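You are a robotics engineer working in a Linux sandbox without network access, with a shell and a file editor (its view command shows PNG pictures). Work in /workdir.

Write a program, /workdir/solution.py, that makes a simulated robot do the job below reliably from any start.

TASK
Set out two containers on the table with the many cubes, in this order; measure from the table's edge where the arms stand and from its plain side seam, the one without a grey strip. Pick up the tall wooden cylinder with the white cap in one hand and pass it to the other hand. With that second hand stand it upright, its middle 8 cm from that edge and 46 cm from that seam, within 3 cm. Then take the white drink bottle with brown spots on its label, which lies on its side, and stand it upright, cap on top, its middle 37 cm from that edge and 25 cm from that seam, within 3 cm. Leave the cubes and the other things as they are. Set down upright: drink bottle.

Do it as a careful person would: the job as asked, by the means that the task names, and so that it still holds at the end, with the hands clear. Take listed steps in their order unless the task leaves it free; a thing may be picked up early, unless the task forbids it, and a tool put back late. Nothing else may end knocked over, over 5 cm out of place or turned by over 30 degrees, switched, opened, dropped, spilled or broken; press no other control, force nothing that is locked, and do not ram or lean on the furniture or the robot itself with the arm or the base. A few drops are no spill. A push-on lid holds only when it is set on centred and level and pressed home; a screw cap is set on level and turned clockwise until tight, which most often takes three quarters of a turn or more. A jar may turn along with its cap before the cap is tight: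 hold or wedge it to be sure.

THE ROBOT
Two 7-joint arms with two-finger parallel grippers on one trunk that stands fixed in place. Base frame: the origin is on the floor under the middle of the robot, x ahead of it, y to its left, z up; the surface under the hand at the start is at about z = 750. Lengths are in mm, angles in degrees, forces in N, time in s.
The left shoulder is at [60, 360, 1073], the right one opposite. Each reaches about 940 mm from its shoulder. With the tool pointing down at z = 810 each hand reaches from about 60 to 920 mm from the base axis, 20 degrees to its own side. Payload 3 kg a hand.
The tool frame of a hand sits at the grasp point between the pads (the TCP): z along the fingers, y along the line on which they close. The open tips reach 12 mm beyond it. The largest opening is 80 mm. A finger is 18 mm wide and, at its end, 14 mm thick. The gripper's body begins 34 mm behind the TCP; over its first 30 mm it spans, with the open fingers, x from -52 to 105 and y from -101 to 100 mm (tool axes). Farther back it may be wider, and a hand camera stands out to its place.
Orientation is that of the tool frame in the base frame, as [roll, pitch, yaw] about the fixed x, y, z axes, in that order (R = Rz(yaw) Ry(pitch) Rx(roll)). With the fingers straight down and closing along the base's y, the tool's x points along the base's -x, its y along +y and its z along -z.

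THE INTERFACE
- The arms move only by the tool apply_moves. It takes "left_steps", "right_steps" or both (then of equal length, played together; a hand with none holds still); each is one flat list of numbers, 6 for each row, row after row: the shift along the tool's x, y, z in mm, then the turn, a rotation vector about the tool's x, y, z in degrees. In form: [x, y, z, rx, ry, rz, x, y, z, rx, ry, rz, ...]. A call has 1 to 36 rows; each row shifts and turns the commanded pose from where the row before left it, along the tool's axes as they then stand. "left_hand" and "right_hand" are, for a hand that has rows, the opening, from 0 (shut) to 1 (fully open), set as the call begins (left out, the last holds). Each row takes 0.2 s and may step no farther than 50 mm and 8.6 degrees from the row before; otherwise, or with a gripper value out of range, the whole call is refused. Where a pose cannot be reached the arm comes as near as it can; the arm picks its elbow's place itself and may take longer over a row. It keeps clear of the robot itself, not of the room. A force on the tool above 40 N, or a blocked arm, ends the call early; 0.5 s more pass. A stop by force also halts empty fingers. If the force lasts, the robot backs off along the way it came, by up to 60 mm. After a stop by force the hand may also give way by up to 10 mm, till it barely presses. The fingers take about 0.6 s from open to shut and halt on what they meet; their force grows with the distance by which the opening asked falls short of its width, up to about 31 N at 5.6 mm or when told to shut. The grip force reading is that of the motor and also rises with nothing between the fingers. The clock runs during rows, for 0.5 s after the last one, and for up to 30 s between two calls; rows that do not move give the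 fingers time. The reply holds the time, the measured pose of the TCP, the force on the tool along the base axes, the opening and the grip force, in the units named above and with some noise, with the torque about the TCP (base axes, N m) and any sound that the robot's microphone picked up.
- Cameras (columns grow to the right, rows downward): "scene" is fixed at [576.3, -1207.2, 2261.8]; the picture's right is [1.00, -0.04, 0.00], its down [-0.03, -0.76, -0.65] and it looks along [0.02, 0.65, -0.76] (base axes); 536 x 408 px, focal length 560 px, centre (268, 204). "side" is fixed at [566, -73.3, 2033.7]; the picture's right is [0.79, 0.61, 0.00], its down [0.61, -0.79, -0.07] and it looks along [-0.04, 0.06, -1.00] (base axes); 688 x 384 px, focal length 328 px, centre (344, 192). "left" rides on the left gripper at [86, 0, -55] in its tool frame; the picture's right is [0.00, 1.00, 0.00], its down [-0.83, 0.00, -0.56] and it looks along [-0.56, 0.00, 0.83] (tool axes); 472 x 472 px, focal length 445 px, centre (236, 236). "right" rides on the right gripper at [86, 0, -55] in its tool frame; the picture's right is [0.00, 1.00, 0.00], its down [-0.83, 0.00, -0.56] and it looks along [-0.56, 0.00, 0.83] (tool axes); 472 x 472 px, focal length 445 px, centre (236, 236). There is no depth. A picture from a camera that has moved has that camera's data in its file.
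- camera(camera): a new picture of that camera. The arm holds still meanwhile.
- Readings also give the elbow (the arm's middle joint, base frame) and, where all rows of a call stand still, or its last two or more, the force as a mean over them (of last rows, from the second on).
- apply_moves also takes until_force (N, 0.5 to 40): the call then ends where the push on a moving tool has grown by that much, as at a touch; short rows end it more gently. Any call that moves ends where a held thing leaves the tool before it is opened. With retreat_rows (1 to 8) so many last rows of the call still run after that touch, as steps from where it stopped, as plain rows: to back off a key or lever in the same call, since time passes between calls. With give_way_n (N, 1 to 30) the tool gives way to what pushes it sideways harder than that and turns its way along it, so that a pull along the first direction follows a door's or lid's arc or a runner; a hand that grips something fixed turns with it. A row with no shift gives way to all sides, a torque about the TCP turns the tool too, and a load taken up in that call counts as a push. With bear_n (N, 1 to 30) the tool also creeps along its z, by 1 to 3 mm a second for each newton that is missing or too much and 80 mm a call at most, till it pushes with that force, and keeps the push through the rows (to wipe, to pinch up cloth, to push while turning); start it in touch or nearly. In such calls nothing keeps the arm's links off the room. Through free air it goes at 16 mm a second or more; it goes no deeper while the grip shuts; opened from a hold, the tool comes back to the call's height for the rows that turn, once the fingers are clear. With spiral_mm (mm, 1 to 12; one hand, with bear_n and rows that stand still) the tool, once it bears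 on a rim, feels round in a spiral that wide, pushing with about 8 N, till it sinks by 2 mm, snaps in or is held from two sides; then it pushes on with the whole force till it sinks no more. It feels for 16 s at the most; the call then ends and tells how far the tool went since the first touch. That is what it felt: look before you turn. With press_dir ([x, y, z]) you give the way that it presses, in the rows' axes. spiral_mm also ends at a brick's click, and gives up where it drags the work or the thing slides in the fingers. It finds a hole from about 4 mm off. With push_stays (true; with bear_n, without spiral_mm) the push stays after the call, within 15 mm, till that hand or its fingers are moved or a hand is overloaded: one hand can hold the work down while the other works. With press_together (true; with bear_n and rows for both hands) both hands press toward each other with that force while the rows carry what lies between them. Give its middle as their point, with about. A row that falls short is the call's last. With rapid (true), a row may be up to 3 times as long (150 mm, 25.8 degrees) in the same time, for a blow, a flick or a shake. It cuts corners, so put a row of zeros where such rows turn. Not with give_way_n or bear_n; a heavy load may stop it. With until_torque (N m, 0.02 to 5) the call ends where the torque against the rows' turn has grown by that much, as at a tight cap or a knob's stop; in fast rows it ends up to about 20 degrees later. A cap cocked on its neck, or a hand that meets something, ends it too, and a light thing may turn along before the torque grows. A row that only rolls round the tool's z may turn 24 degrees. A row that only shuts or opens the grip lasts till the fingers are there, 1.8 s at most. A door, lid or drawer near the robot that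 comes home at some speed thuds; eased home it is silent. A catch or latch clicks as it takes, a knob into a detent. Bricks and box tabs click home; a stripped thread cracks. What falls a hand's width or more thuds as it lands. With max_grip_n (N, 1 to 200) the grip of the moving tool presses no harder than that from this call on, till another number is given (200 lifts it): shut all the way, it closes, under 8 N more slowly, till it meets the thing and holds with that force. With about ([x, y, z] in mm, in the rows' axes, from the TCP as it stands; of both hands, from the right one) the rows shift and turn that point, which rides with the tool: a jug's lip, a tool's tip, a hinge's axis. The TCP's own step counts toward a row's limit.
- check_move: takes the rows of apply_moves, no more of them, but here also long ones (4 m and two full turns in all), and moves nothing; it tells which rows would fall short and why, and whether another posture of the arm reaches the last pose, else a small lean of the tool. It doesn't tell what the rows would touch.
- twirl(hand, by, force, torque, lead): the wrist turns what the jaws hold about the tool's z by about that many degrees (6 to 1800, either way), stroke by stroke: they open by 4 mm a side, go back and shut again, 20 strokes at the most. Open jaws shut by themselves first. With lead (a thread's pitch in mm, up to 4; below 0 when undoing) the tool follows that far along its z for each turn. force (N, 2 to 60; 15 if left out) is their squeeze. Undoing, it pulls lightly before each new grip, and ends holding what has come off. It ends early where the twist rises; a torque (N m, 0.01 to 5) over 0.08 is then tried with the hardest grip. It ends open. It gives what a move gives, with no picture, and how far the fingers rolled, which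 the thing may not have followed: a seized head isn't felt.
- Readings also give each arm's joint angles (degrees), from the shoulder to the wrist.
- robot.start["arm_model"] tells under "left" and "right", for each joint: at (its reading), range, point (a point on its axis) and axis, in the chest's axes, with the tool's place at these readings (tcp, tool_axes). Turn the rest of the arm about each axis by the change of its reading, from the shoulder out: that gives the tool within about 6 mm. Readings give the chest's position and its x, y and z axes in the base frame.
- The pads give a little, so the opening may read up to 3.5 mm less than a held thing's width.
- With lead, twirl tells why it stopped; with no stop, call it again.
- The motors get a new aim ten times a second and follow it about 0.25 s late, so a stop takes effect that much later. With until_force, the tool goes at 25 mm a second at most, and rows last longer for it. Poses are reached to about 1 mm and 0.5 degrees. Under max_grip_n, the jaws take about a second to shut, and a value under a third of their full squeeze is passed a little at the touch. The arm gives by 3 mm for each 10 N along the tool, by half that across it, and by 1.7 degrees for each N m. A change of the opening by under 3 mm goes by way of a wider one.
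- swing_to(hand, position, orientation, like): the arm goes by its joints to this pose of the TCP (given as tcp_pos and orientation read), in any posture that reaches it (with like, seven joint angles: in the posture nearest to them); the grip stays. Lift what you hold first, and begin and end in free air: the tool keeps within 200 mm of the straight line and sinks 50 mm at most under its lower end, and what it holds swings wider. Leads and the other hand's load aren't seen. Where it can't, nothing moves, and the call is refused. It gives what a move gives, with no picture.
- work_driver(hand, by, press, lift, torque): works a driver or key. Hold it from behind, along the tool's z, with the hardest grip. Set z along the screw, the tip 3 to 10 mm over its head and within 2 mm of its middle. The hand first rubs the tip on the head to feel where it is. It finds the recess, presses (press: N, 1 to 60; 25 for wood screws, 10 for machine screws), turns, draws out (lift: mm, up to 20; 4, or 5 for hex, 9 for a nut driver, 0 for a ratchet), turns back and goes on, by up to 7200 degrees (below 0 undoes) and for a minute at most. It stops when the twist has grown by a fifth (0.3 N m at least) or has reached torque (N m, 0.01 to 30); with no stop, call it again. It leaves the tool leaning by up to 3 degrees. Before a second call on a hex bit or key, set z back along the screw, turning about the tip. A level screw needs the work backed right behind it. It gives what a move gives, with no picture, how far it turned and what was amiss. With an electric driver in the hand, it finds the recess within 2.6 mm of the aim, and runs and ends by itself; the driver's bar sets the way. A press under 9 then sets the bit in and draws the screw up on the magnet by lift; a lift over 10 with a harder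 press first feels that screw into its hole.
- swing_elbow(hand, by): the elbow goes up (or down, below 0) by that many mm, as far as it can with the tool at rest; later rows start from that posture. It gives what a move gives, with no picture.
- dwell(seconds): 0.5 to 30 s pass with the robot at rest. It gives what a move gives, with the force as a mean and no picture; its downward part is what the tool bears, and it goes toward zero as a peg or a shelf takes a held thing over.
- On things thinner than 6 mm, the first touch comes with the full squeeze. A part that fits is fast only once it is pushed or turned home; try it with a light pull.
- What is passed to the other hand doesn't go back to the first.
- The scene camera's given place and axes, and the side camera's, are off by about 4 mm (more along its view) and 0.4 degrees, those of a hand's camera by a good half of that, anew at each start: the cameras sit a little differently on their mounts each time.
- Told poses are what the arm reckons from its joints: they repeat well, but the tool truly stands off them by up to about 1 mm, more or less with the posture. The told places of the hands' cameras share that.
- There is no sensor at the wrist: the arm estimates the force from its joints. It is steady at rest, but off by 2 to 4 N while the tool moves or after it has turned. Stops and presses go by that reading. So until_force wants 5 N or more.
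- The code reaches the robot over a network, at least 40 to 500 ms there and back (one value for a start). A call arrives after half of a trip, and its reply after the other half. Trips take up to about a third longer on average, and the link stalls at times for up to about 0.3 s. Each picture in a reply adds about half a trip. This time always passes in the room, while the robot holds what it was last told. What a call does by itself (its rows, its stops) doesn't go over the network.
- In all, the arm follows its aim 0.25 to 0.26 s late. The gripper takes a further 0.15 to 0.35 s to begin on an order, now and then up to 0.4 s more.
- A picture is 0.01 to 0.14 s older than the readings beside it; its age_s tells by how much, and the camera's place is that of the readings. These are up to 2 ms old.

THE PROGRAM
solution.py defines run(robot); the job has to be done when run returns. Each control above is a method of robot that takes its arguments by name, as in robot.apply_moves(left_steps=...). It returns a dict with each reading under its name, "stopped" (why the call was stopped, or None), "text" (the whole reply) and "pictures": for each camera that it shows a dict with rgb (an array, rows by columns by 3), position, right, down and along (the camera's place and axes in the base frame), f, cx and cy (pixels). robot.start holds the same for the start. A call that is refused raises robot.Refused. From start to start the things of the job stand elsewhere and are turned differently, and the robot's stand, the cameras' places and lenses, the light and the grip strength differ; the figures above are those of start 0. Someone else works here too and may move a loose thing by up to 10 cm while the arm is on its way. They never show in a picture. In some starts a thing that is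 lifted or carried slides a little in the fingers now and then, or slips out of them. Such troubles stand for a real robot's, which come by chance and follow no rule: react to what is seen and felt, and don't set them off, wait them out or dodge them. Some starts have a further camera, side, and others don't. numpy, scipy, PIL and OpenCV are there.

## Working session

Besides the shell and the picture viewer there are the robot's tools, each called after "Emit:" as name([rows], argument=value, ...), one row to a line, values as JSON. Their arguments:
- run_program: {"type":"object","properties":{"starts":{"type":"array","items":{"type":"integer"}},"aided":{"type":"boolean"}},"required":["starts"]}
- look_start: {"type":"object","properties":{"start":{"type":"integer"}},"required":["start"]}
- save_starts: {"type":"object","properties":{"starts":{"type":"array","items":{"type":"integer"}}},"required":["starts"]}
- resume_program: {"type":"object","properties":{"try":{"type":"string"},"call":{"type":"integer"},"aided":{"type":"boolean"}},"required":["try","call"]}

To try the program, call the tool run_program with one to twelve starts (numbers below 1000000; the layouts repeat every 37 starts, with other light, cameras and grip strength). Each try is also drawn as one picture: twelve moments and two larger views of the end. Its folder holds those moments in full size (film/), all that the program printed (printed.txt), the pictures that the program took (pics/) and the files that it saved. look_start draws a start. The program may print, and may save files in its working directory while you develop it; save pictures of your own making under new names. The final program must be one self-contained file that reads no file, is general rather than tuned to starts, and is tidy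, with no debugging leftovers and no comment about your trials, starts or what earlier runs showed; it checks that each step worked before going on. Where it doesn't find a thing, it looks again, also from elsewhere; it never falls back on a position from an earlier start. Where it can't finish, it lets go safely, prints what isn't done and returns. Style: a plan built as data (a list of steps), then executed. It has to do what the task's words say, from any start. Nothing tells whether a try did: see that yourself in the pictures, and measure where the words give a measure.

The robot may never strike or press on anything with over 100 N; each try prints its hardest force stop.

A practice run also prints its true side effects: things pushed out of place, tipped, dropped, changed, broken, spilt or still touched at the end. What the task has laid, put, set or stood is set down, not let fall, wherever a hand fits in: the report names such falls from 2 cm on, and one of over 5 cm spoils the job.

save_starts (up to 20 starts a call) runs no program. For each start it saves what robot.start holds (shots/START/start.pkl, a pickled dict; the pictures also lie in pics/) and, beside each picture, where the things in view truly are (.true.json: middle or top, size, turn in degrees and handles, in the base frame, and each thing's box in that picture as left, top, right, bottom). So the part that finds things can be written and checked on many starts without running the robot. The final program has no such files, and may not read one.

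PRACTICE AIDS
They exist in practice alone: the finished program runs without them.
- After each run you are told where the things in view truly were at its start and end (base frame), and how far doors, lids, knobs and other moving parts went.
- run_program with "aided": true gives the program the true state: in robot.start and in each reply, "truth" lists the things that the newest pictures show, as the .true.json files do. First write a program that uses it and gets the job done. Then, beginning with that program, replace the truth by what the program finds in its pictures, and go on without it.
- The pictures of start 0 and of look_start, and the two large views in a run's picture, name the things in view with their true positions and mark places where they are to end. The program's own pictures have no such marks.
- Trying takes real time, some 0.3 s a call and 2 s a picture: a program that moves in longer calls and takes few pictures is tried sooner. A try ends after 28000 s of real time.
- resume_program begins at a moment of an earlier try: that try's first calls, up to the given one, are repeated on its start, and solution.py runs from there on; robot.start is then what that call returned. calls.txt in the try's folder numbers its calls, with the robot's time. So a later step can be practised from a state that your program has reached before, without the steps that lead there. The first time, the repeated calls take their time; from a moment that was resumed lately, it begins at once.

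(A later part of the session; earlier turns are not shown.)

View /workdir/runs/002_start1/pics/000_scene.png

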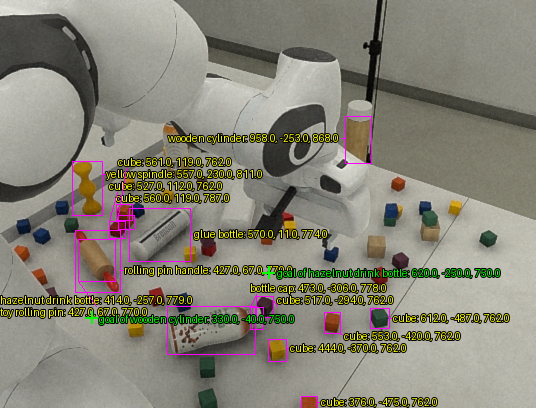

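```bash
cd /workdir; cat > tab.py <<'E'
import json,pickle,glob,numpy as np
for i in range(37):
    s=pickle.load(open(f'shots/{i}/start.pkl','rb'))
    T={}
    for f in glob.glob(f'shots/{i}/pics/*.true.json'):
        for t in json.load(open(f))['things']:
            T.setdefault(t['name'],t)
    g=lambda n:(T[n].get('centre',T[n].get('top')),T[n]['yaw'],T[n].get('tilt'),T[n]['size']) if n in T else None
    print(i,list(s['pictures']),'tab',g('middle table'),'\n    cyl',g('wooden cylinder'),'bot',g('hazelnut drink bottle'))
    print('    L',s['left_tcp_pos'],s['left_orientation'],'R',s['right_tcp_pos'],s['right_orientation'],'chest',s['chest position'])
    for k in ('scene','side'):
        if k in s['pictures']:
            p=s['pictures'][k];print('    ',k,p['position'],p['along'].round(2),p['f'],p['rgb'].shape)
E
python3 tab.py
```

```text
0 ['scene', 'right', 'left', 'side'] tab ([680.0, 100.0, 750.0], 90.0, None, [780.0, 820.0]) 
    cyl ([657.0, -54.0, 868.0], -150.0, 0, [52.0, 52.0, 236.0]) bot ([414.0, -57.0, 779.0], -129.0, 90, [59.0, 59.0, 162.0])
    L [580.1, 245.9, 1080.6] [179.9, -0.1, 180.0] R [541.0, -182.1, 1051.2] [180.0, -0.1, 179.9] chest [0.2, 0.0, 1073.1]
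     scene [  576.3 -1207.2  2261.8] [ 0.02  0.65 -0.76] 560.5 (408, 536, 3)
     side [ 566.   -73.3 2033.7] [-0.04  0.06 -1.  ] 328.4 (384, 688, 3)
1 ['scene', 'right', 'left', 'side'] tab ([680.0, -100.0, 750.0], 90.0, None, [780.0, 820.0]) 
    cyl ([958.0, -253.0, 868.0], 18.0, 0, [52.0, 52.0, 236.0]) bot ([414.0, -257.0, 779.0], -129.0, 90, [59.0, 59.0, 162.0])
    L [480.0, 70.0, 1042.8] [180.0, 0.0, -179.9] R [495.2, -381.9, 1003.3] [-180.0, 0.0, -180.0] chest [0.0, 0.0, 1073.1]
     scene [ -93.7 -719.6 1547.2] [ 0.67  0.45 -0.59] 560.5 (408, 536, 3)
     side [ 692.6    3.  2033.4] [-0.14 -0.18 -0.97] 527.5 (384, 688, 3)
2 ['scene', 'right', 'left', 'side'] tab ([680.0, 150.0, 750.0], 90.0, None, [780.0, 820.0]) 
    cyl ([901.0, 7.0, 868.0], -64.0, 0, [52.0, 52.0, 236.0]) bot ([414.0, -7.0, 779.0], -129.0, 90, [59.0, 59.0, 162.0])
    L [545.3, 269.3, 1039.1] [180.0, 0.0, 180.0] R [530.0, -213.9, 1028.9] [180.0, -0.1, -179.8] chest [-0.0, -0.0, 1073.1]
     scene [ 149.8  926.1 1602.5] [ 0.26 -0.67 -0.69] 429.9 (408, 536, 3)
     side [ 433.9   62.  2033.3] [ 0.08 -0.04 -1.  ] 316.6 (384, 688, 3)
3 ['scene', 'right', 'left', 'side'] tab ([730.0, 100.0, 750.0], 90.0, None, [780.0, 820.0]) 
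    cyl ([711.0, -57.0, 868.0], 141.0, 0, [52.0, 52.0, 236.0]) bot ([464.0, -57.0, 779.0], -129.0, 90, [59.0, 59.0, 162.0])
    L [503.2, 231.6, 1078.6] [-180.0, 0.0, -179.9] R [498.5, -226.3, 1073.0] [-180.0, 0.0, -180.0] chest [-0.1, -0.0, 1073.2]
     scene [1086.9  821.  1652.1] [-0.38 -0.67 -0.64] 466.1 (408, 536, 3)
     side [ 730.6  180.8 2040.5] [-0.12 -0.17 -0.98] 527.5 (384, 688, 3)
4 ['scene', 'right', 'left', 'side'] tab ([680.0, 100.0, 750.0], 90.0, None, [780.0, 820.0]) 
    cyl ([609.0, -120.0, 868.0], -121.0, 0, [52.0, 52.0, 236.0]) bot ([414.0, -57.0, 779.0], -129.0, 90, [59.0, 59.0, 162.0])
    L [621.7, 256.9, 1027.5] [-180.0, 0.0, 180.0] R [597.5, -340.1, 1054.5] [180.0, 0.0, 180.0] chest [-0.0, 0.1, 1072.9]
     scene [ 909.1 -523.  1797.1] [-0.29  0.4  -0.87] 344.5 (408, 536, 3)
     side [ 648.3   29.3 2030.3] [-0.12  0.01 -0.99] 306.3 (384, 688, 3)
5 ['scene', 'right', 'left', 'side'] tab ([680.0, 0.0, 750.0], 90.0, None, [780.0, 820.0]) 
    cyl ([941.0, -125.0, 868.0], -70.0, 0, [52.0, 52.0, 236.0]) bot ([414.0, -157.0, 779.0], -129.0, 90, [59.0, 59.0, 162.0])
    L [561.6, 187.4, 1022.9] [-180.0, 0.0, -180.0] R [511.2, -277.3, 1080.8] [180.0, 0.0, -179.9] chest [0.0, 0.0, 1073.0]
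     scene [1653.6 -198.3 1913.8] [-0.69  0.06 -0.73] 487.9 (408, 536, 3)
     side [ 521.1  191.7 2027.9] [-0.02 -0.15 -0.99] 518.4 (384, 688, 3)
6 ['scene', 'right', 'left', 'side'] tab ([680.0, 100.0, 750.0], 90.0, None, [780.0, 820.0]) 
    cyl ([864.0, -84.0, 868.0], 111.0, 0, [52.0, 52.0, 236.0]) bot ([414.0, -57.0, 779.0], -129.0, 90, [59.0, 59.0, 162.0])
    L [601.7, 281.5, 1037.2] [180.0, 0.0, -180.0] R [511.9, -244.0, 1010.0] [-179.9, -0.1, -179.9] chest [-0.2, -0.2, 1073.1]
     scene [ 836.7 1028.7 1493.8] [-0.23 -0.8  -0.55] 491.0 (408, 536, 3)
     side [ 609.1  -38.5 2038.5] [-0.09  0.06 -0.99] 279.3 (384, 688, 3)
7 ['scene', 'right', 'left', 'side'] tab ([680.0, 50.0, 750.0], 90.0, None, [780.0, 820.0]) 
    cyl ([890.0, -102.0, 868.0], 115.0, 0, [52.0, 52.0, 236.0]) bot ([414.0, -107.0, 779.0], -129.0, 90, [59.0, 59.0, 162.0])
    L [670.2, 156.6, 1058.8] [180.0, 0.0, -179.9] R [493.0, -291.2, 1002.8] [180.0, 0.0, -180.0] chest [-0.1, -0.0, 1073.1]
     scene [1010.1  934.1 1460.3] [-0.36 -0.78 -0.51] 469.2 (408, 536, 3)
     side [ 260.8  -94.5 1988.8] [ 0.23  0.09 -0.97] 434.3 (384, 688, 3)
8 ['scene', 'right', 'left', 'side'] tab ([680.0, 50.0, 750.0], 90.0, None, [780.0, 820.0]) 
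    cyl ([660.0, -107.0, 868.0], -64.0, 0, [52.0, 52.0, 236.0]) bot ([414.0, -107.0, 779.0], -129.0, 90, [59.0, 59.0, 162.0])
    L [596.1, 142.1, 1066.3] [-180.0, 0.0, 180.0] R [573.8, -345.1, 1100.8] [180.0, 0.0, 180.0] chest [0.1, -0.1, 1072.9]
     scene [1073.4 1238.5 1625.9] [-0.32 -0.81 -0.48] 560.5 (408, 536, 3)
     side [ 318.4 -181.7 1988.3] [ 0.14  0.1  -0.99] 527.5 (384, 688, 3)
9 ['scene', 'right', 'left', 'side'] tab ([680.0, 100.0, 750.0], 90.0, None, [780.0, 820.0]) 
    cyl ([633.0, -175.0, 868.0], -4.0, 0, [52.0, 52.0, 236.0]) bot ([414.0, -57.0, 779.0], -129.0, 90, [59.0, 59.0, 162.0])
    L [478.5, 215.0, 1017.7] [179.9, 0.1, 179.8] R [574.8, -221.7, 1086.3] [180.0, 0.0, 180.0] chest [0.2, -0.0, 1073.0]
     scene [1204.3 -280.7 1772.3] [-0.49  0.22 -0.84] 315.6 (408, 536, 3)
     side [ 337.9  -14.5 2013.3] [ 0.12  0.04 -0.99] 438.6 (384, 688, 3)
10 ['scene', 'right', 'left', 'side'] tab ([680.0, 150.0, 750.0], 90.0, None, [780.0, 820.0]) 
    cyl ([900.0, -22.0, 868.0], -111.0, 0, [52.0, 52.0, 236.0]) bot ([414.0, -7.0, 779.0], -129.0, 90, [59.0, 59.0, 162.0])
    L [511.6, 241.4, 1040.9] [180.0, 0.1, -179.9] R [606.6, -135.2, 1062.8] [-180.0, -0.1, -180.0] chest [-0.1, 0.1, 1073.0]
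     scene [1380.9  402.5 1670.4] [-0.61 -0.41 -0.68] 560.5 (408, 536, 3)
     side [ 990.8  -26.5 1955.6] [-0.31  0.08 -0.95] 292.7 (384, 688, 3)
11 ['scene', 'right', 'left', 'side'] tab ([680.0, 100.0, 750.0], 90.0, None, [780.0, 820.0]) 
    cyl ([638.0, -164.0, 868.0], -27.0, 0, [52.0, 52.0, 236.0]) bot ([414.0, -57.0, 779.0], -129.0, 90, [59.0, 59.0, 162.0])
    L [522.0, 135.6, 1020.0] [180.0, 0.0, 180.0] R [548.9, -290.4, 1099.8] [180.0, 0.0, 180.0] chest [-0.2, 0.1, 1073.1]
     scene [1063.9  910.7 1527.4] [-0.41 -0.74 -0.53] 458.9 (408, 536, 3)
     side [ 627.3 -207.4 2003. ] [-0.08  0.15 -0.98] 368.5 (384, 688, 3)
12 ['scene', 'right', 'left', 'side'] tab ([730.0, 50.0, 750.0], 90.0, None, [780.0, 820.0]) 
    cyl ([861.0, -104.0, 868.0], 168.0, 0, [52.0, 52.0, 236.0]) bot ([464.0, -107.0, 779.0], -129.0, 90, [59.0, 59.0, 162.0])
    L [558.0, 134.5, 1080.7] [-180.0, 0.3, 179.9] R [516.5, -253.7, 1035.2] [-180.0, 0.0, -180.0] chest [-0.1, 0.0, 1073.1]
     scene [ 821.7 1002.6 1478.3] [-0.2  -0.81 -0.55] 490.9 (408, 536, 3)
     side [ 729.3  -20.1 2041. ] [-0.13  0.02 -0.99] 300.4 (384, 688, 3)
13 ['scene', 'right', 'left', 'side'] tab ([680.0, 100.0, 750.0], 90.0, None, [780.0, 820.0]) 
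    cyl ([848.0, -42.0, 868.0], 141.0, 0, [52.0, 52.0, 236.0]) bot ([414.0, -57.0, 779.0], -129.0, 90, [59.0, 59.0, 162.0])
    L [464.7, 230.3, 1093.9] [-180.0, 0.0, -180.0] R [568.8, -273.5, 1104.9] [-180.0, 0.1, -179.9] chest [0.1, -0.0, 1073.0]
     scene [  80.9  867.6 1563.5] [ 0.3  -0.68 -0.67] 431.0 (408, 536, 3)
     side [ 982.4  -89.5 2329.6] [-0.25  0.07 -0.97] 385.5 (384, 688, 3)
14 ['scene', 'right', 'left', 'side'] tab ([680.0, -200.0, 750.0], 90.0, None, [780.0, 820.0]) 
    cyl ([973.0, -364.0, 868.0], -169.0, 0, [52.0, 52.0, 236.0]) bot ([414.0, -357.0, 779.0], -129.0, 90, [59.0, 59.0, 162.0])
    L [540.6, 12.3, 1105.8] [-180.0, 0.0, -179.9] R [343.5, -436.1, 1071.5] [180.0, 0.0, 180.0] chest [0.1, -0.1, 1073.1]
     scene [ 477.6 1010.8 1730. ] [ 0.01 -0.8  -0.6 ] 560.5 (408, 536, 3)
     side [ 388.4 -370.8 2004.4] [ 0.15  0.13 -0.98] 527.5 (384, 688, 3)
15 ['scene', 'right', 'left', 'side'] tab ([680.0, 50.0, 750.0], 90.0, None, [780.0, 820.0]) 
    cyl ([867.0, -158.0, 868.0], -109.0, 0, [52.0, 52.0, 236.0]) bot ([414.0, -107.0, 779.0], -129.0, 90, [59.0, 59.0, 162.0])
    L [592.8, 239.7, 1086.3] [-180.0, 0.0, -180.0] R [526.9, -323.5, 1036.6] [-180.0, 0.0, -180.0] chest [-0.0, 0.2, 1073.1]
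     scene [ 349.5  987.2 1485.1] [ 0.08 -0.81 -0.58] 491.2 (408, 536, 3)
     side [ 697.1 -287.8 1988.5] [-0.14  0.16 -0.98] 317.7 (384, 688, 3)
16 ['scene', 'right', 'left', 'side'] tab ([680.0, -100.0, 750.0], 90.0, None, [780.0, 820.0]) 
    cyl ([957.0, -261.0, 868.0], -76.0, 0, [52.0, 52.0, 236.0]) bot ([414.0, -257.0, 779.0], -129.0, 90, [59.0, 59.0, 162.0])
    L [602.2, 2.9, 1031.5] [180.0, 0.0, 180.0] R [472.5, -426.7, 1033.6] [180.0, 0.0, -180.0] chest [0.1, -0.1, 1073.0]
     scene [ 196.7  734.5 1548. ] [ 0.29 -0.7  -0.65] 428.7 (408, 536, 3)
     side [ 688.7 -257.1 2027.2] [-0.11  0.06 -0.99] 294.9 (384, 688, 3)
17 ['scene', 'right', 'left', 'side'] tab ([680.0, 50.0, 750.0], 90.0, None, [780.0, 820.0]) 
    cyl ([887.0, -75.0, 868.0], -91.0, 0, [52.0, 52.0, 236.0]) bot ([414.0, -107.0, 779.0], -129.0, 90, [59.0, 59.0, 162.0])
    L [529.9, 180.0, 1046.6] [180.0, 0.0, -179.9] R [501.5, -254.9, 1016.5] [180.0, 0.0, -179.9] chest [-0.0, -0.1, 1073.1]
     scene [1149.2 1194.  1650.9] [-0.36 -0.78 -0.52] 560.5 (408, 536, 3)
     side [ 610.7  -42.1 2043.1] [-0.08 -0.01 -1.  ] 350.1 (384, 688, 3)
18 ['scene', 'right', 'left', 'side'] tab ([680.0, 150.0, 750.0], 90.0, None, [780.0, 820.0]) 
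    cyl ([804.0, -67.0, 868.0], -154.0, 0, [52.0, 52.0, 236.0]) bot ([414.0, -7.0, 779.0], -129.0, 90, [59.0, 59.0, 162.0])
    L [460.1, 236.3, 1015.4] [180.0, 0.0, 180.0] R [567.9, -144.4, 1041.2] [-179.9, -0.1, -180.0] chest [0.1, -0.1, 1072.9]
     scene [1162.3  458.3 1834.7] [-0.5  -0.36 -0.79] 466.1 (408, 536, 3)
     side [ 637.9  -98.9 2017.8] [-0.1   0.04 -0.99] 301.7 (384, 688, 3)
19 ['scene', 'right', 'left', 'side'] tab ([680.0, 50.0, 750.0], 90.0, None, [780.0, 820.0]) 
    cyl ([909.0, -144.0, 868.0], -4.0, 0, [52.0, 52.0, 236.0]) bot ([414.0, -107.0, 779.0], -129.0, 90, [59.0, 59.0, 162.0])
    L [556.6, 177.8, 1040.3] [-180.0, 0.1, 179.9] R [505.5, -331.6, 1090.6] [180.0, 0.0, -179.9] chest [0.2, 0.0, 1073.0]
     scene [ 516.1  982.5 1537.6] [-0.03 -0.79 -0.61] 515.3 (408, 536, 3)
     side [ 432.2  147.4 2032.1] [ 0.05 -0.11 -0.99] 383.2 (384, 688, 3)
20 ['scene', 'right', 'left', 'side'] tab ([680.0, 50.0, 750.0], 90.0, None, [780.0, 820.0]) 
    cyl ([817.0, -111.0, 868.0], -20.0, 0, [52.0, 52.0, 236.0]) bot ([414.0, -107.0, 779.0], -129.0, 90, [59.0, 59.0, 162.0])
    L [573.1, 233.3, 1022.9] [-180.0, 0.0, -179.9] R [586.2, -309.8, 1008.4] [180.0, 0.0, -180.0] chest [-0.0, 0.1, 1073.0]
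     scene [1284.4  -85.6 1789.4] [-0.57  0.03 -0.82] 354.1 (408, 536, 3)
     side [ 631.8 -209.6 2015.4] [-0.1   0.09 -0.99] 315.1 (384, 688, 3)
21 ['scene', 'right', 'left', 'side'] tab ([680.0, 150.0, 750.0], 90.0, None, [780.0, 820.0]) 
    cyl ([603.0, 53.0, 868.0], -73.0, 0, [52.0, 52.0, 236.0]) bot ([414.0, -7.0, 779.0], -129.0, 90, [59.0, 59.0, 162.0])
    L [458.4, 276.2, 1050.0] [180.0, 0.0, -179.9] R [559.6, -143.3, 1009.3] [-180.0, 0.0, -180.0] chest [0.0, -0.1, 1073.2]
     scene [1321.3  365.7 1740.7] [-0.58 -0.36 -0.73] 560.5 (408, 536, 3)
     side [ 729.   182.1 2037. ] [-0.19 -0.12 -0.98] 494.2 (384, 688, 3)
22 ['scene', 'right', 'left', 'side'] tab ([680.0, 100.0, 750.0], 90.0, None, [780.0, 820.0]) 
    cyl ([872.0, -49.0, 868.0], -19.0, 0, [52.0, 52.0, 236.0]) bot ([414.0, -57.0, 779.0], -129.0, 90, [59.0, 59.0, 162.0])
    L [588.2, 280.8, 1074.6] [179.9, 0.1, 179.9] R [520.1, -254.6, 1099.2] [180.0, 0.0, -180.0] chest [0.0, 0.2, 1072.9]
     scene [1342.5  217.8 1741.4] [-0.59 -0.28 -0.76] 530.7 (408, 536, 3)
     side [ 534.   223.9 2039.4] [-0.05 -0.1  -0.99] 497.1 (384, 688, 3)
23 ['scene', 'right', 'left', 'side'] tab ([680.0, 50.0, 750.0], 90.0, None, [780.0, 820.0]) 
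    cyl ([636.0, -178.0, 868.0], 85.0, 0, [52.0, 52.0, 236.0]) bot ([414.0, -107.0, 779.0], -129.0, 90, [59.0, 59.0, 162.0])
    L [504.0, 182.4, 1097.1] [-180.0, 0.0, -179.9] R [566.8, -398.3, 1085.8] [-180.0, 0.0, -179.8] chest [0.0, -0.1, 1072.9]
     scene [1407.9 -706.3 1875. ] [-0.57  0.37 -0.73] 444.4 (408, 536, 3)
     side [ 812.1   -6.5 2005.7] [-0.2   0.05 -0.98] 301.3 (384, 688, 3)
24 ['scene', 'right', 'left', 'side'] tab ([680.0, 50.0, 750.0], 90.0, None, [780.0, 820.0]) 
    cyl ([871.0, -147.0, 868.0], -51.0, 0, [52.0, 52.0, 236.0]) bot ([414.0, -107.0, 779.0], -129.0, 90, [59.0, 59.0, 162.0])
    L [591.5, 235.9, 1093.8] [180.0, 0.0, -179.9] R [609.2, -278.0, 1094.2] [-180.0, 0.0, -180.0] chest [0.1, -0.1, 1073.0]
     scene [1279.4 -316.  1723.3] [-0.53  0.24 -0.81] 321.3 (408, 536, 3)
     side [ 989.5  150.  1966.2] [-0.37 -0.17 -0.91] 448.1 (384, 688, 3)
25 ['scene', 'right', 'left', 'side'] tab ([680.0, 100.0, 750.0], 90.0, None, [780.0, 820.0]) 
    cyl ([681.0, -61.0, 868.0], -15.0, 0, [52.0, 52.0, 236.0]) bot ([414.0, -57.0, 779.0], -129.0, 90, [59.0, 59.0, 162.0])
    L [576.6, 226.1, 1053.2] [180.0, 0.0, -179.9] R [566.4, -217.3, 1099.0] [-180.0, 0.0, 180.0] chest [0.0, 0.0, 1073.0]
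     scene [1074.6  915.8 1512.3] [-0.42 -0.74 -0.53] 457.6 (408, 536, 3)
     side [ 446.8  -37.1 2030.2] [ 0.05  0.01 -1.  ] 385.2 (384, 688, 3)
26 ['scene', 'right', 'left', 'side'] tab ([680.0, 100.0, 750.0], 90.0, None, [780.0, 820.0]) 
    cyl ([888.0, -8.0, 868.0], -167.0, 0, [52.0, 52.0, 236.0]) bot ([414.0, -57.0, 779.0], -129.0, 90, [59.0, 59.0, 162.0])
    L [562.8, 276.5, 1060.1] [180.0, 0.0, -180.0] R [638.4, -229.0, 1079.7] [180.0, 0.0, -179.9] chest [-0.2, -0.1, 1072.9]
     scene [1350.4  253.5 1727.8] [-0.61 -0.29 -0.74] 540.8 (408, 536, 3)
     side [ 527.   159.3 2044.4] [-0.01 -0.04 -1.  ] 527.5 (384, 688, 3)
27 ['scene', 'right', 'left', 'side'] tab ([680.0, 0.0, 750.0], 90.0, None, [780.0, 820.0]) 
    cyl ([944.0, -135.0, 868.0], -39.0, 0, [52.0, 52.0, 236.0]) bot ([414.0, -157.0, 779.0], -129.0, 90, [59.0, 59.0, 162.0])
    L [643.0, 205.1, 1063.9] [-180.0, 0.0, 180.0] R [587.6, -354.5, 1097.6] [180.0, 0.0, -180.0] chest [-0.1, 0.0, 1073.1]
     scene [1561.8 -558.8 1869.2] [-0.62  0.31 -0.72] 452.3 (408, 536, 3)
     side [ 608.5   80.3 2043.3] [-0.05 -0.08 -1.  ] 527.5 (384, 688, 3)
28 ['scene', 'right', 'left', 'side'] tab ([680.0, 50.0, 750.0], 90.0, None, [780.0, 820.0]) 
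    cyl ([915.0, -82.0, 868.0], -176.0, 0, [52.0, 52.0, 236.0]) bot ([414.0, -107.0, 779.0], -129.0, 90, [59.0, 59.0, 162.0])
    L [576.1, 139.0, 1049.1] [180.0, -0.1, -179.9] R [591.8, -288.0, 1067.4] [-180.0, 0.1, 179.9] chest [0.1, -0.0, 1073.1]
     scene [1009.2  812.8 1624.8] [-0.36 -0.69 -0.63] 472.2 (408, 536, 3)
     side [ 167.   -67.  1958.9] [ 0.32  0.1  -0.94] 400.0 (384, 688, 3)
29 ['scene', 'right', 'left', 'side'] tab ([680.0, 50.0, 750.0], 90.0, None, [780.0, 820.0]) 
    cyl ([843.0, -70.0, 868.0], -78.0, 0, [52.0, 52.0, 236.0]) bot ([414.0, -107.0, 779.0], -129.0, 90, [59.0, 59.0, 162.0])
    L [560.7, 251.0, 1044.8] [-179.9, 0.0, -179.9] R [597.5, -356.0, 1078.0] [-180.0, 0.0, -179.9] chest [-0.1, 0.1, 1072.9]
     scene [1350.1 -729.6 1906.8] [-0.51  0.42 -0.75] 449.5 (408, 536, 3)
     side [ 200.8   61.1 1973.5] [ 0.25  0.02 -0.97] 380.6 (384, 688, 3)
30 ['scene', 'right', 'left', 'side'] tab ([680.0, 100.0, 750.0], 90.0, None, [780.0, 820.0]) 
    cyl ([662.0, -109.0, 868.0], 174.0, 0, [52.0, 52.0, 236.0]) bot ([414.0, -57.0, 779.0], -129.0, 90, [59.0, 59.0, 162.0])
    L [525.5, 185.8, 1084.2] [180.0, 0.0, -179.9] R [567.1, -246.6, 1028.0] [-180.0, 0.0, -179.9] chest [0.0, -0.2, 1073.1]
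     scene [1371.   880.5 1890.2] [-0.52 -0.58 -0.63] 560.5 (408, 536, 3)
     side [ 488.5 -114.5 2022.2] [ 0.05  0.16 -0.99] 527.5 (384, 688, 3)
31 ['scene', 'right', 'left', 'side'] tab ([680.0, 150.0, 750.0], 90.0, None, [780.0, 820.0]) 
    cyl ([816.0, -27.0, 868.0], -89.0, 0, [52.0, 52.0, 236.0]) bot ([414.0, -7.0, 779.0], -129.0, 90, [59.0, 59.0, 162.0])
    L [577.7, 285.5, 1006.5] [-180.0, 0.1, -180.0] R [570.7, -220.9, 1068.6] [-180.0, -0.1, -180.0] chest [0.1, 0.1, 1072.8]
     scene [ 808.9 1101.4 1466.8] [-0.21 -0.82 -0.53] 500.7 (408, 536, 3)
     side [ 470.4 -267.9 1959.3] [ 0.07  0.33 -0.94] 527.5 (384, 688, 3)
32 ['scene', 'right', 'left', 'side'] tab ([680.0, 100.0, 750.0], 90.0, None, [780.0, 820.0]) 
    cyl ([927.0, -78.0, 868.0], 77.0, 0, [52.0, 52.0, 236.0]) bot ([414.0, -57.0, 779.0], -129.0, 90, [59.0, 59.0, 162.0])
    L [575.3, 294.2, 1073.7] [-180.0, 0.0, 179.9] R [490.9, -188.4, 1013.1] [-179.9, 0.1, -179.6] chest [-0.1, -0.2, 1072.9]
     scene [1078.9 -323.6 1837.5] [-0.37  0.27 -0.89] 315.1 (408, 536, 3)
     side [ 377.2  208.  2022.6] [ 0.11 -0.18 -0.98] 432.6 (384, 688, 3)
33 ['scene', 'right', 'left', 'side'] tab ([680.0, 100.0, 750.0], 90.0, None, [780.0, 820.0]) 
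    cyl ([623.0, -33.0, 868.0], -54.0, 0, [52.0, 52.0, 236.0]) bot ([414.0, -57.0, 779.0], -129.0, 90, [59.0, 59.0, 162.0])
    L [523.7, 248.7, 1022.3] [-180.0, 0.0, -180.0] R [513.8, -158.5, 1012.3] [180.0, -0.1, -179.9] chest [-0.1, 0.2, 1072.9]
     scene [1113.7 -707.9 1487.7] [-0.46  0.6  -0.66] 371.3 (408, 536, 3)
     side [1129.2  897.9 1487.9] [-0.46 -0.73 -0.51] 527.5 (384, 688, 3)
34 ['scene', 'right', 'left', 'side'] tab ([680.0, 100.0, 750.0], 90.0, None, [780.0, 820.0]) 
    cyl ([836.0, -52.0, 868.0], 56.0, 0, [52.0, 52.0, 236.0]) bot ([414.0, -57.0, 779.0], -129.0, 90, [59.0, 59.0, 162.0])
    L [584.5, 273.6, 1065.1] [180.0, 0.0, -179.8] R [519.8, -242.7, 1057.7] [-180.0, -0.1, -180.0] chest [0.1, -0.1, 1073.0]
     scene [1257.4 -387.1 1675.5] [-0.54  0.29 -0.79] 324.7 (408, 536, 3)
     side [ 631.8   35.5 2044.6] [-0.11 -0.03 -0.99] 387.4 (384, 688, 3)
35 ['scene', 'right', 'left', 'side'] tab ([680.0, 0.0, 750.0], 90.0, None, [780.0, 820.0]) 
    cyl ([934.0, -102.0, 868.0], 136.0, 0, [52.0, 52.0, 236.0]) bot ([414.0, -157.0, 779.0], -129.0, 90, [59.0, 59.0, 162.0])
    L [589.3, 205.4, 1104.6] [-179.9, 0.1, 180.0] R [509.5, -367.9, 1009.7] [-180.0, 0.0, -179.9] chest [0.1, 0.0, 1073.0]
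     scene [1310.7  -68.7 1775.4] [-0.59 -0.03 -0.81] 374.3 (408, 536, 3)
     side [ 438.2  -99.4 2032.2] [ 0.1   0.02 -0.99] 353.9 (384, 688, 3)
36 ['scene', 'right', 'left', 'side'] tab ([680.0, 0.0, 750.0], 90.0, None, [780.0, 820.0]) 
    cyl ([942.0, -112.0, 868.0], -1.0, 0, [52.0, 52.0, 236.0]) bot ([414.0, -157.0, 779.0], -129.0, 90, [59.0, 59.0, 162.0])
    L [626.9, 196.2, 1059.5] [-180.0, 0.0, -179.9] R [534.9, -390.5, 1103.8] [180.0, 0.0, -179.9] chest [-0.1, 0.0, 1073.1]
     scene [ 511.1  932.5 1535.2] [-0.02 -0.78 -0.62] 494.6 (408, 536, 3)
     side [ 998.6   41.8 1966.2] [-0.36 -0.16 -0.92] 450.7 (384, 688, 3)
```

```bash
cd /workdir; mkdir -p v; cat > mont.py <<'E'
import pickle,cv2,numpy as np,sys
def sheet(ims,cols,w,h):
    rows=(len(ims)+cols-1)//cols
    S=np.zeros((rows*h,cols*w,3),np.uint8)
    for k,(n,im) in enumerate(ims):
        sc=min(w/im.shape[1],h/im.shape[0])
        im=cv2.resize(im,None,fx=sc,fy=sc,interpolation=cv2.INTER_AREA).copy()
        cv2.putText(im,str(n),(4,18),0,0.6,(255,0,0),2)
        r,c=divmod(k,cols);S[r*h:r*h+im.shape[0],c*w:c*w+im.shape[1]]=im[:h,:w]
    return S
if __name__=='__main__':
  for cam in ('scene','side'):
    for a in range(0,37,12):
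        ims=[]
        for i in range(a,min(a+12,37)):
            s=pickle.load(open(f'shots/{i}/start.pkl','rb'))
            if cam in s['pictures']: ims.append((i,s['pictures'][cam]['rgb']))
        if ims: cv2.imwrite(f'v/{cam}_{a}.png',sheet(ims,4,500,380)[:,:,::-1])
E
python3 mont.py; ls v
```

```text
scene_0.png
scene_12.png
scene_24.png
scene_36.png
side_0.png
side_12.png
side_24.png
side_36.png
```

View /workdir/v/scene_0.png

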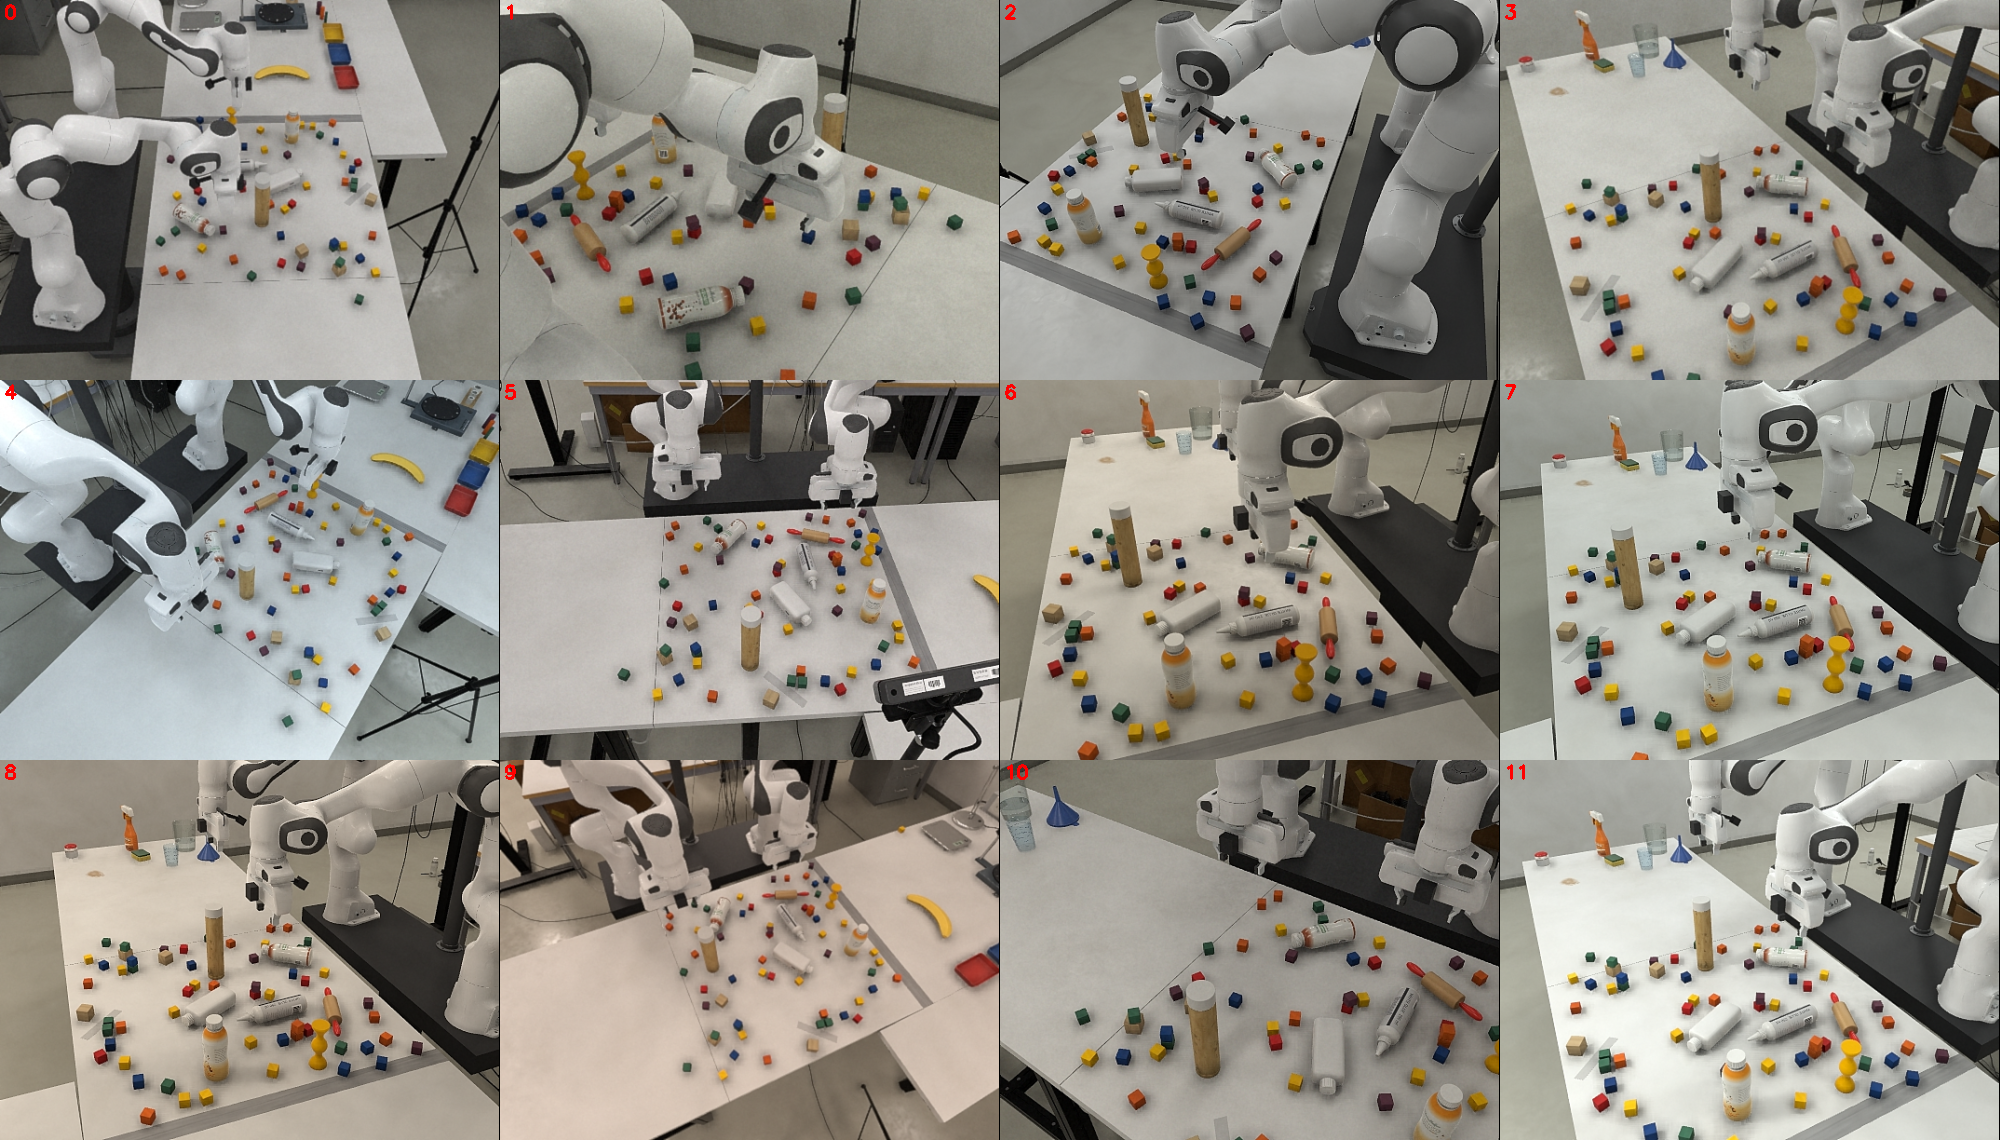

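View /workdir/v/side_0.png

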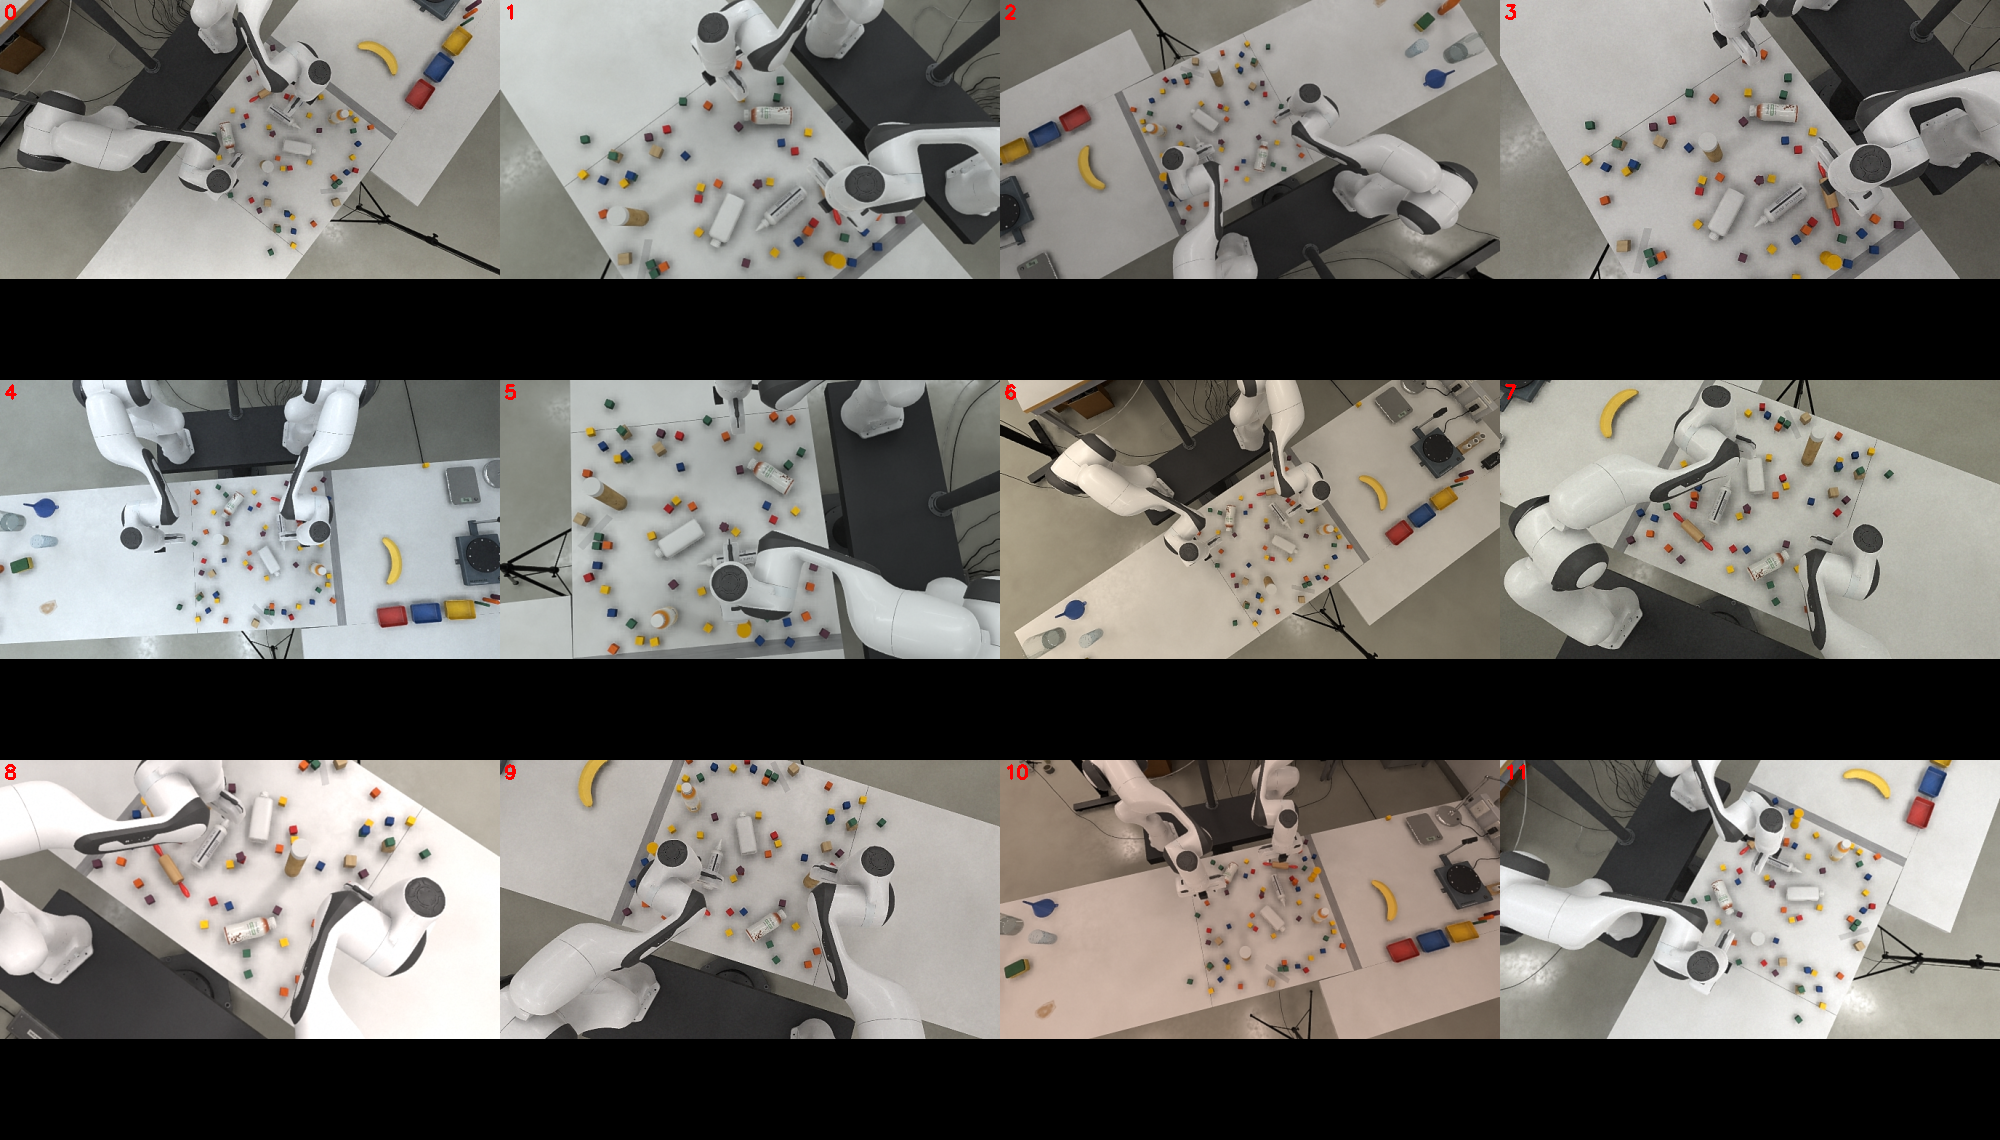

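```bash
cd /workdir; cat > util.py <<'E'
import pickle,cv2,numpy as np,json,glob
def load(i): return pickle.load(open(f'shots/{i}/start.pkl','rb'))
def truth(i):
    T=[]
    for f in sorted(glob.glob(f'shots/{i}/pics/*.true.json')):
        for t in json.load(open(f))['things']:
            if not any(t['name']==u['name'] and t.get('centre')==u.get('centre') for u in T): T.append(t)
    return T
def tget(T,n): return next(t for t in T if t['name']==n)
def proj(p,P):
    d=np.asarray(P,float)-np.asarray(p['position'])
    z=d@np.asarray(p['along'])
    return np.stack([p['cx']+p['f']*(d@np.asarray(p['right']))/z,p['cy']+p['f']*(d@np.asarray(p['down']))/z],-1),z
def ortho(p,x0,x1,y0,y1,res=1.0,z=750):
    # picture: up = +x, left = +y
    xs=np.arange(x1,x0,-res);ys=np.arange(y1,y0,-res)
    X,Y=np.meshgrid(xs,ys,indexing='ij')
    uv,d=proj(p,np.stack([X,Y,np.full_like(X,z)],-1))
    uv[d<=0]=-10
    return cv2.remap(p['rgb'],(uv[...,0]-.5).astype('f4'),(uv[...,1]-.5).astype('f4'),cv2.INTER_LINEAR)
def loadpic(path):
    p=json.load(open(path.replace('.png','.json')))
    p={k:(np.array(v) if isinstance(v,list) else v) for k,v in p.items()}
    p['rgb']=cv2.imread(path)[:,:,::-1].copy()
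    return p
E
cat > o1.py <<'E'
from util import *
ims=[]
for i,c in [(5,'scene'),(5,'side'),(3,'side'),(10,'scene')]:
    s=load(i);t=tget(truth(i),'middle table')['top']
    ox,oy=t[0]-680,t[1]-100
    im=ortho(s['pictures'][c],150+ox,1150+ox,-400+oy,600+oy)
    f=lambda x,y:(int(600-y),int(1150-x))
    for x,y in[(330,160),(620,-50),(250,-300),(1090,-300),(250,160)]: cv2.drawMarker(im,f(x,y),(0,255,0),0,15,1)
    for x in range(200,1150,100): cv2.putText(im,str(x),f(x,600),0,.4,(255,0,0))
    for y in range(-300,600,100): cv2.putText(im,str(y),f(155,y),0,.4,(255,0,0))
    ims.append(im)
cv2.imwrite('v/o.png',np.vstack([np.hstack(ims[:2]),np.hstack(ims[2:])])[:,:,::-1])
E
python3 o1.py; python3 -c "
from util import *
A=[]
for i in range(37):
    T=truth(i);t=tget(T,'middle table')['top'];ox,oy=t[0]-680,t[1]-100
    for u in T:
        if 'centre' in u and 'cylinder' not in u['name']:
            k=(u['name'],u['centre'][0]-ox,u['centre'][1]-oy,u['centre'][2],u['yaw'],u['tilt'],tuple(u['size']))
            A.append(k)
from collections import Counter
for k,n in sorted(Counter(A).items()): print(k,n)
print([(tget(truth(i),'wooden cylinder')['centre'][0]-tget(truth(i),'middle table')['top'][0]+680,tget(truth(i),'wooden cylinder')['centre'][1]-tget(truth(i),'middle table')['top'][1]+100) for i in range(37)])
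"
```

```text
Traceback (most recent call last):
  File "<string>", line 8, in <module>
    k=(u['name'],u['centre'][0]-ox,u['centre'][1]-oy,u['centre'][2],u['yaw'],u['tilt'],tuple(u['size']))
                                                                    ~^^^^^^^
KeyError: 'yaw'
```

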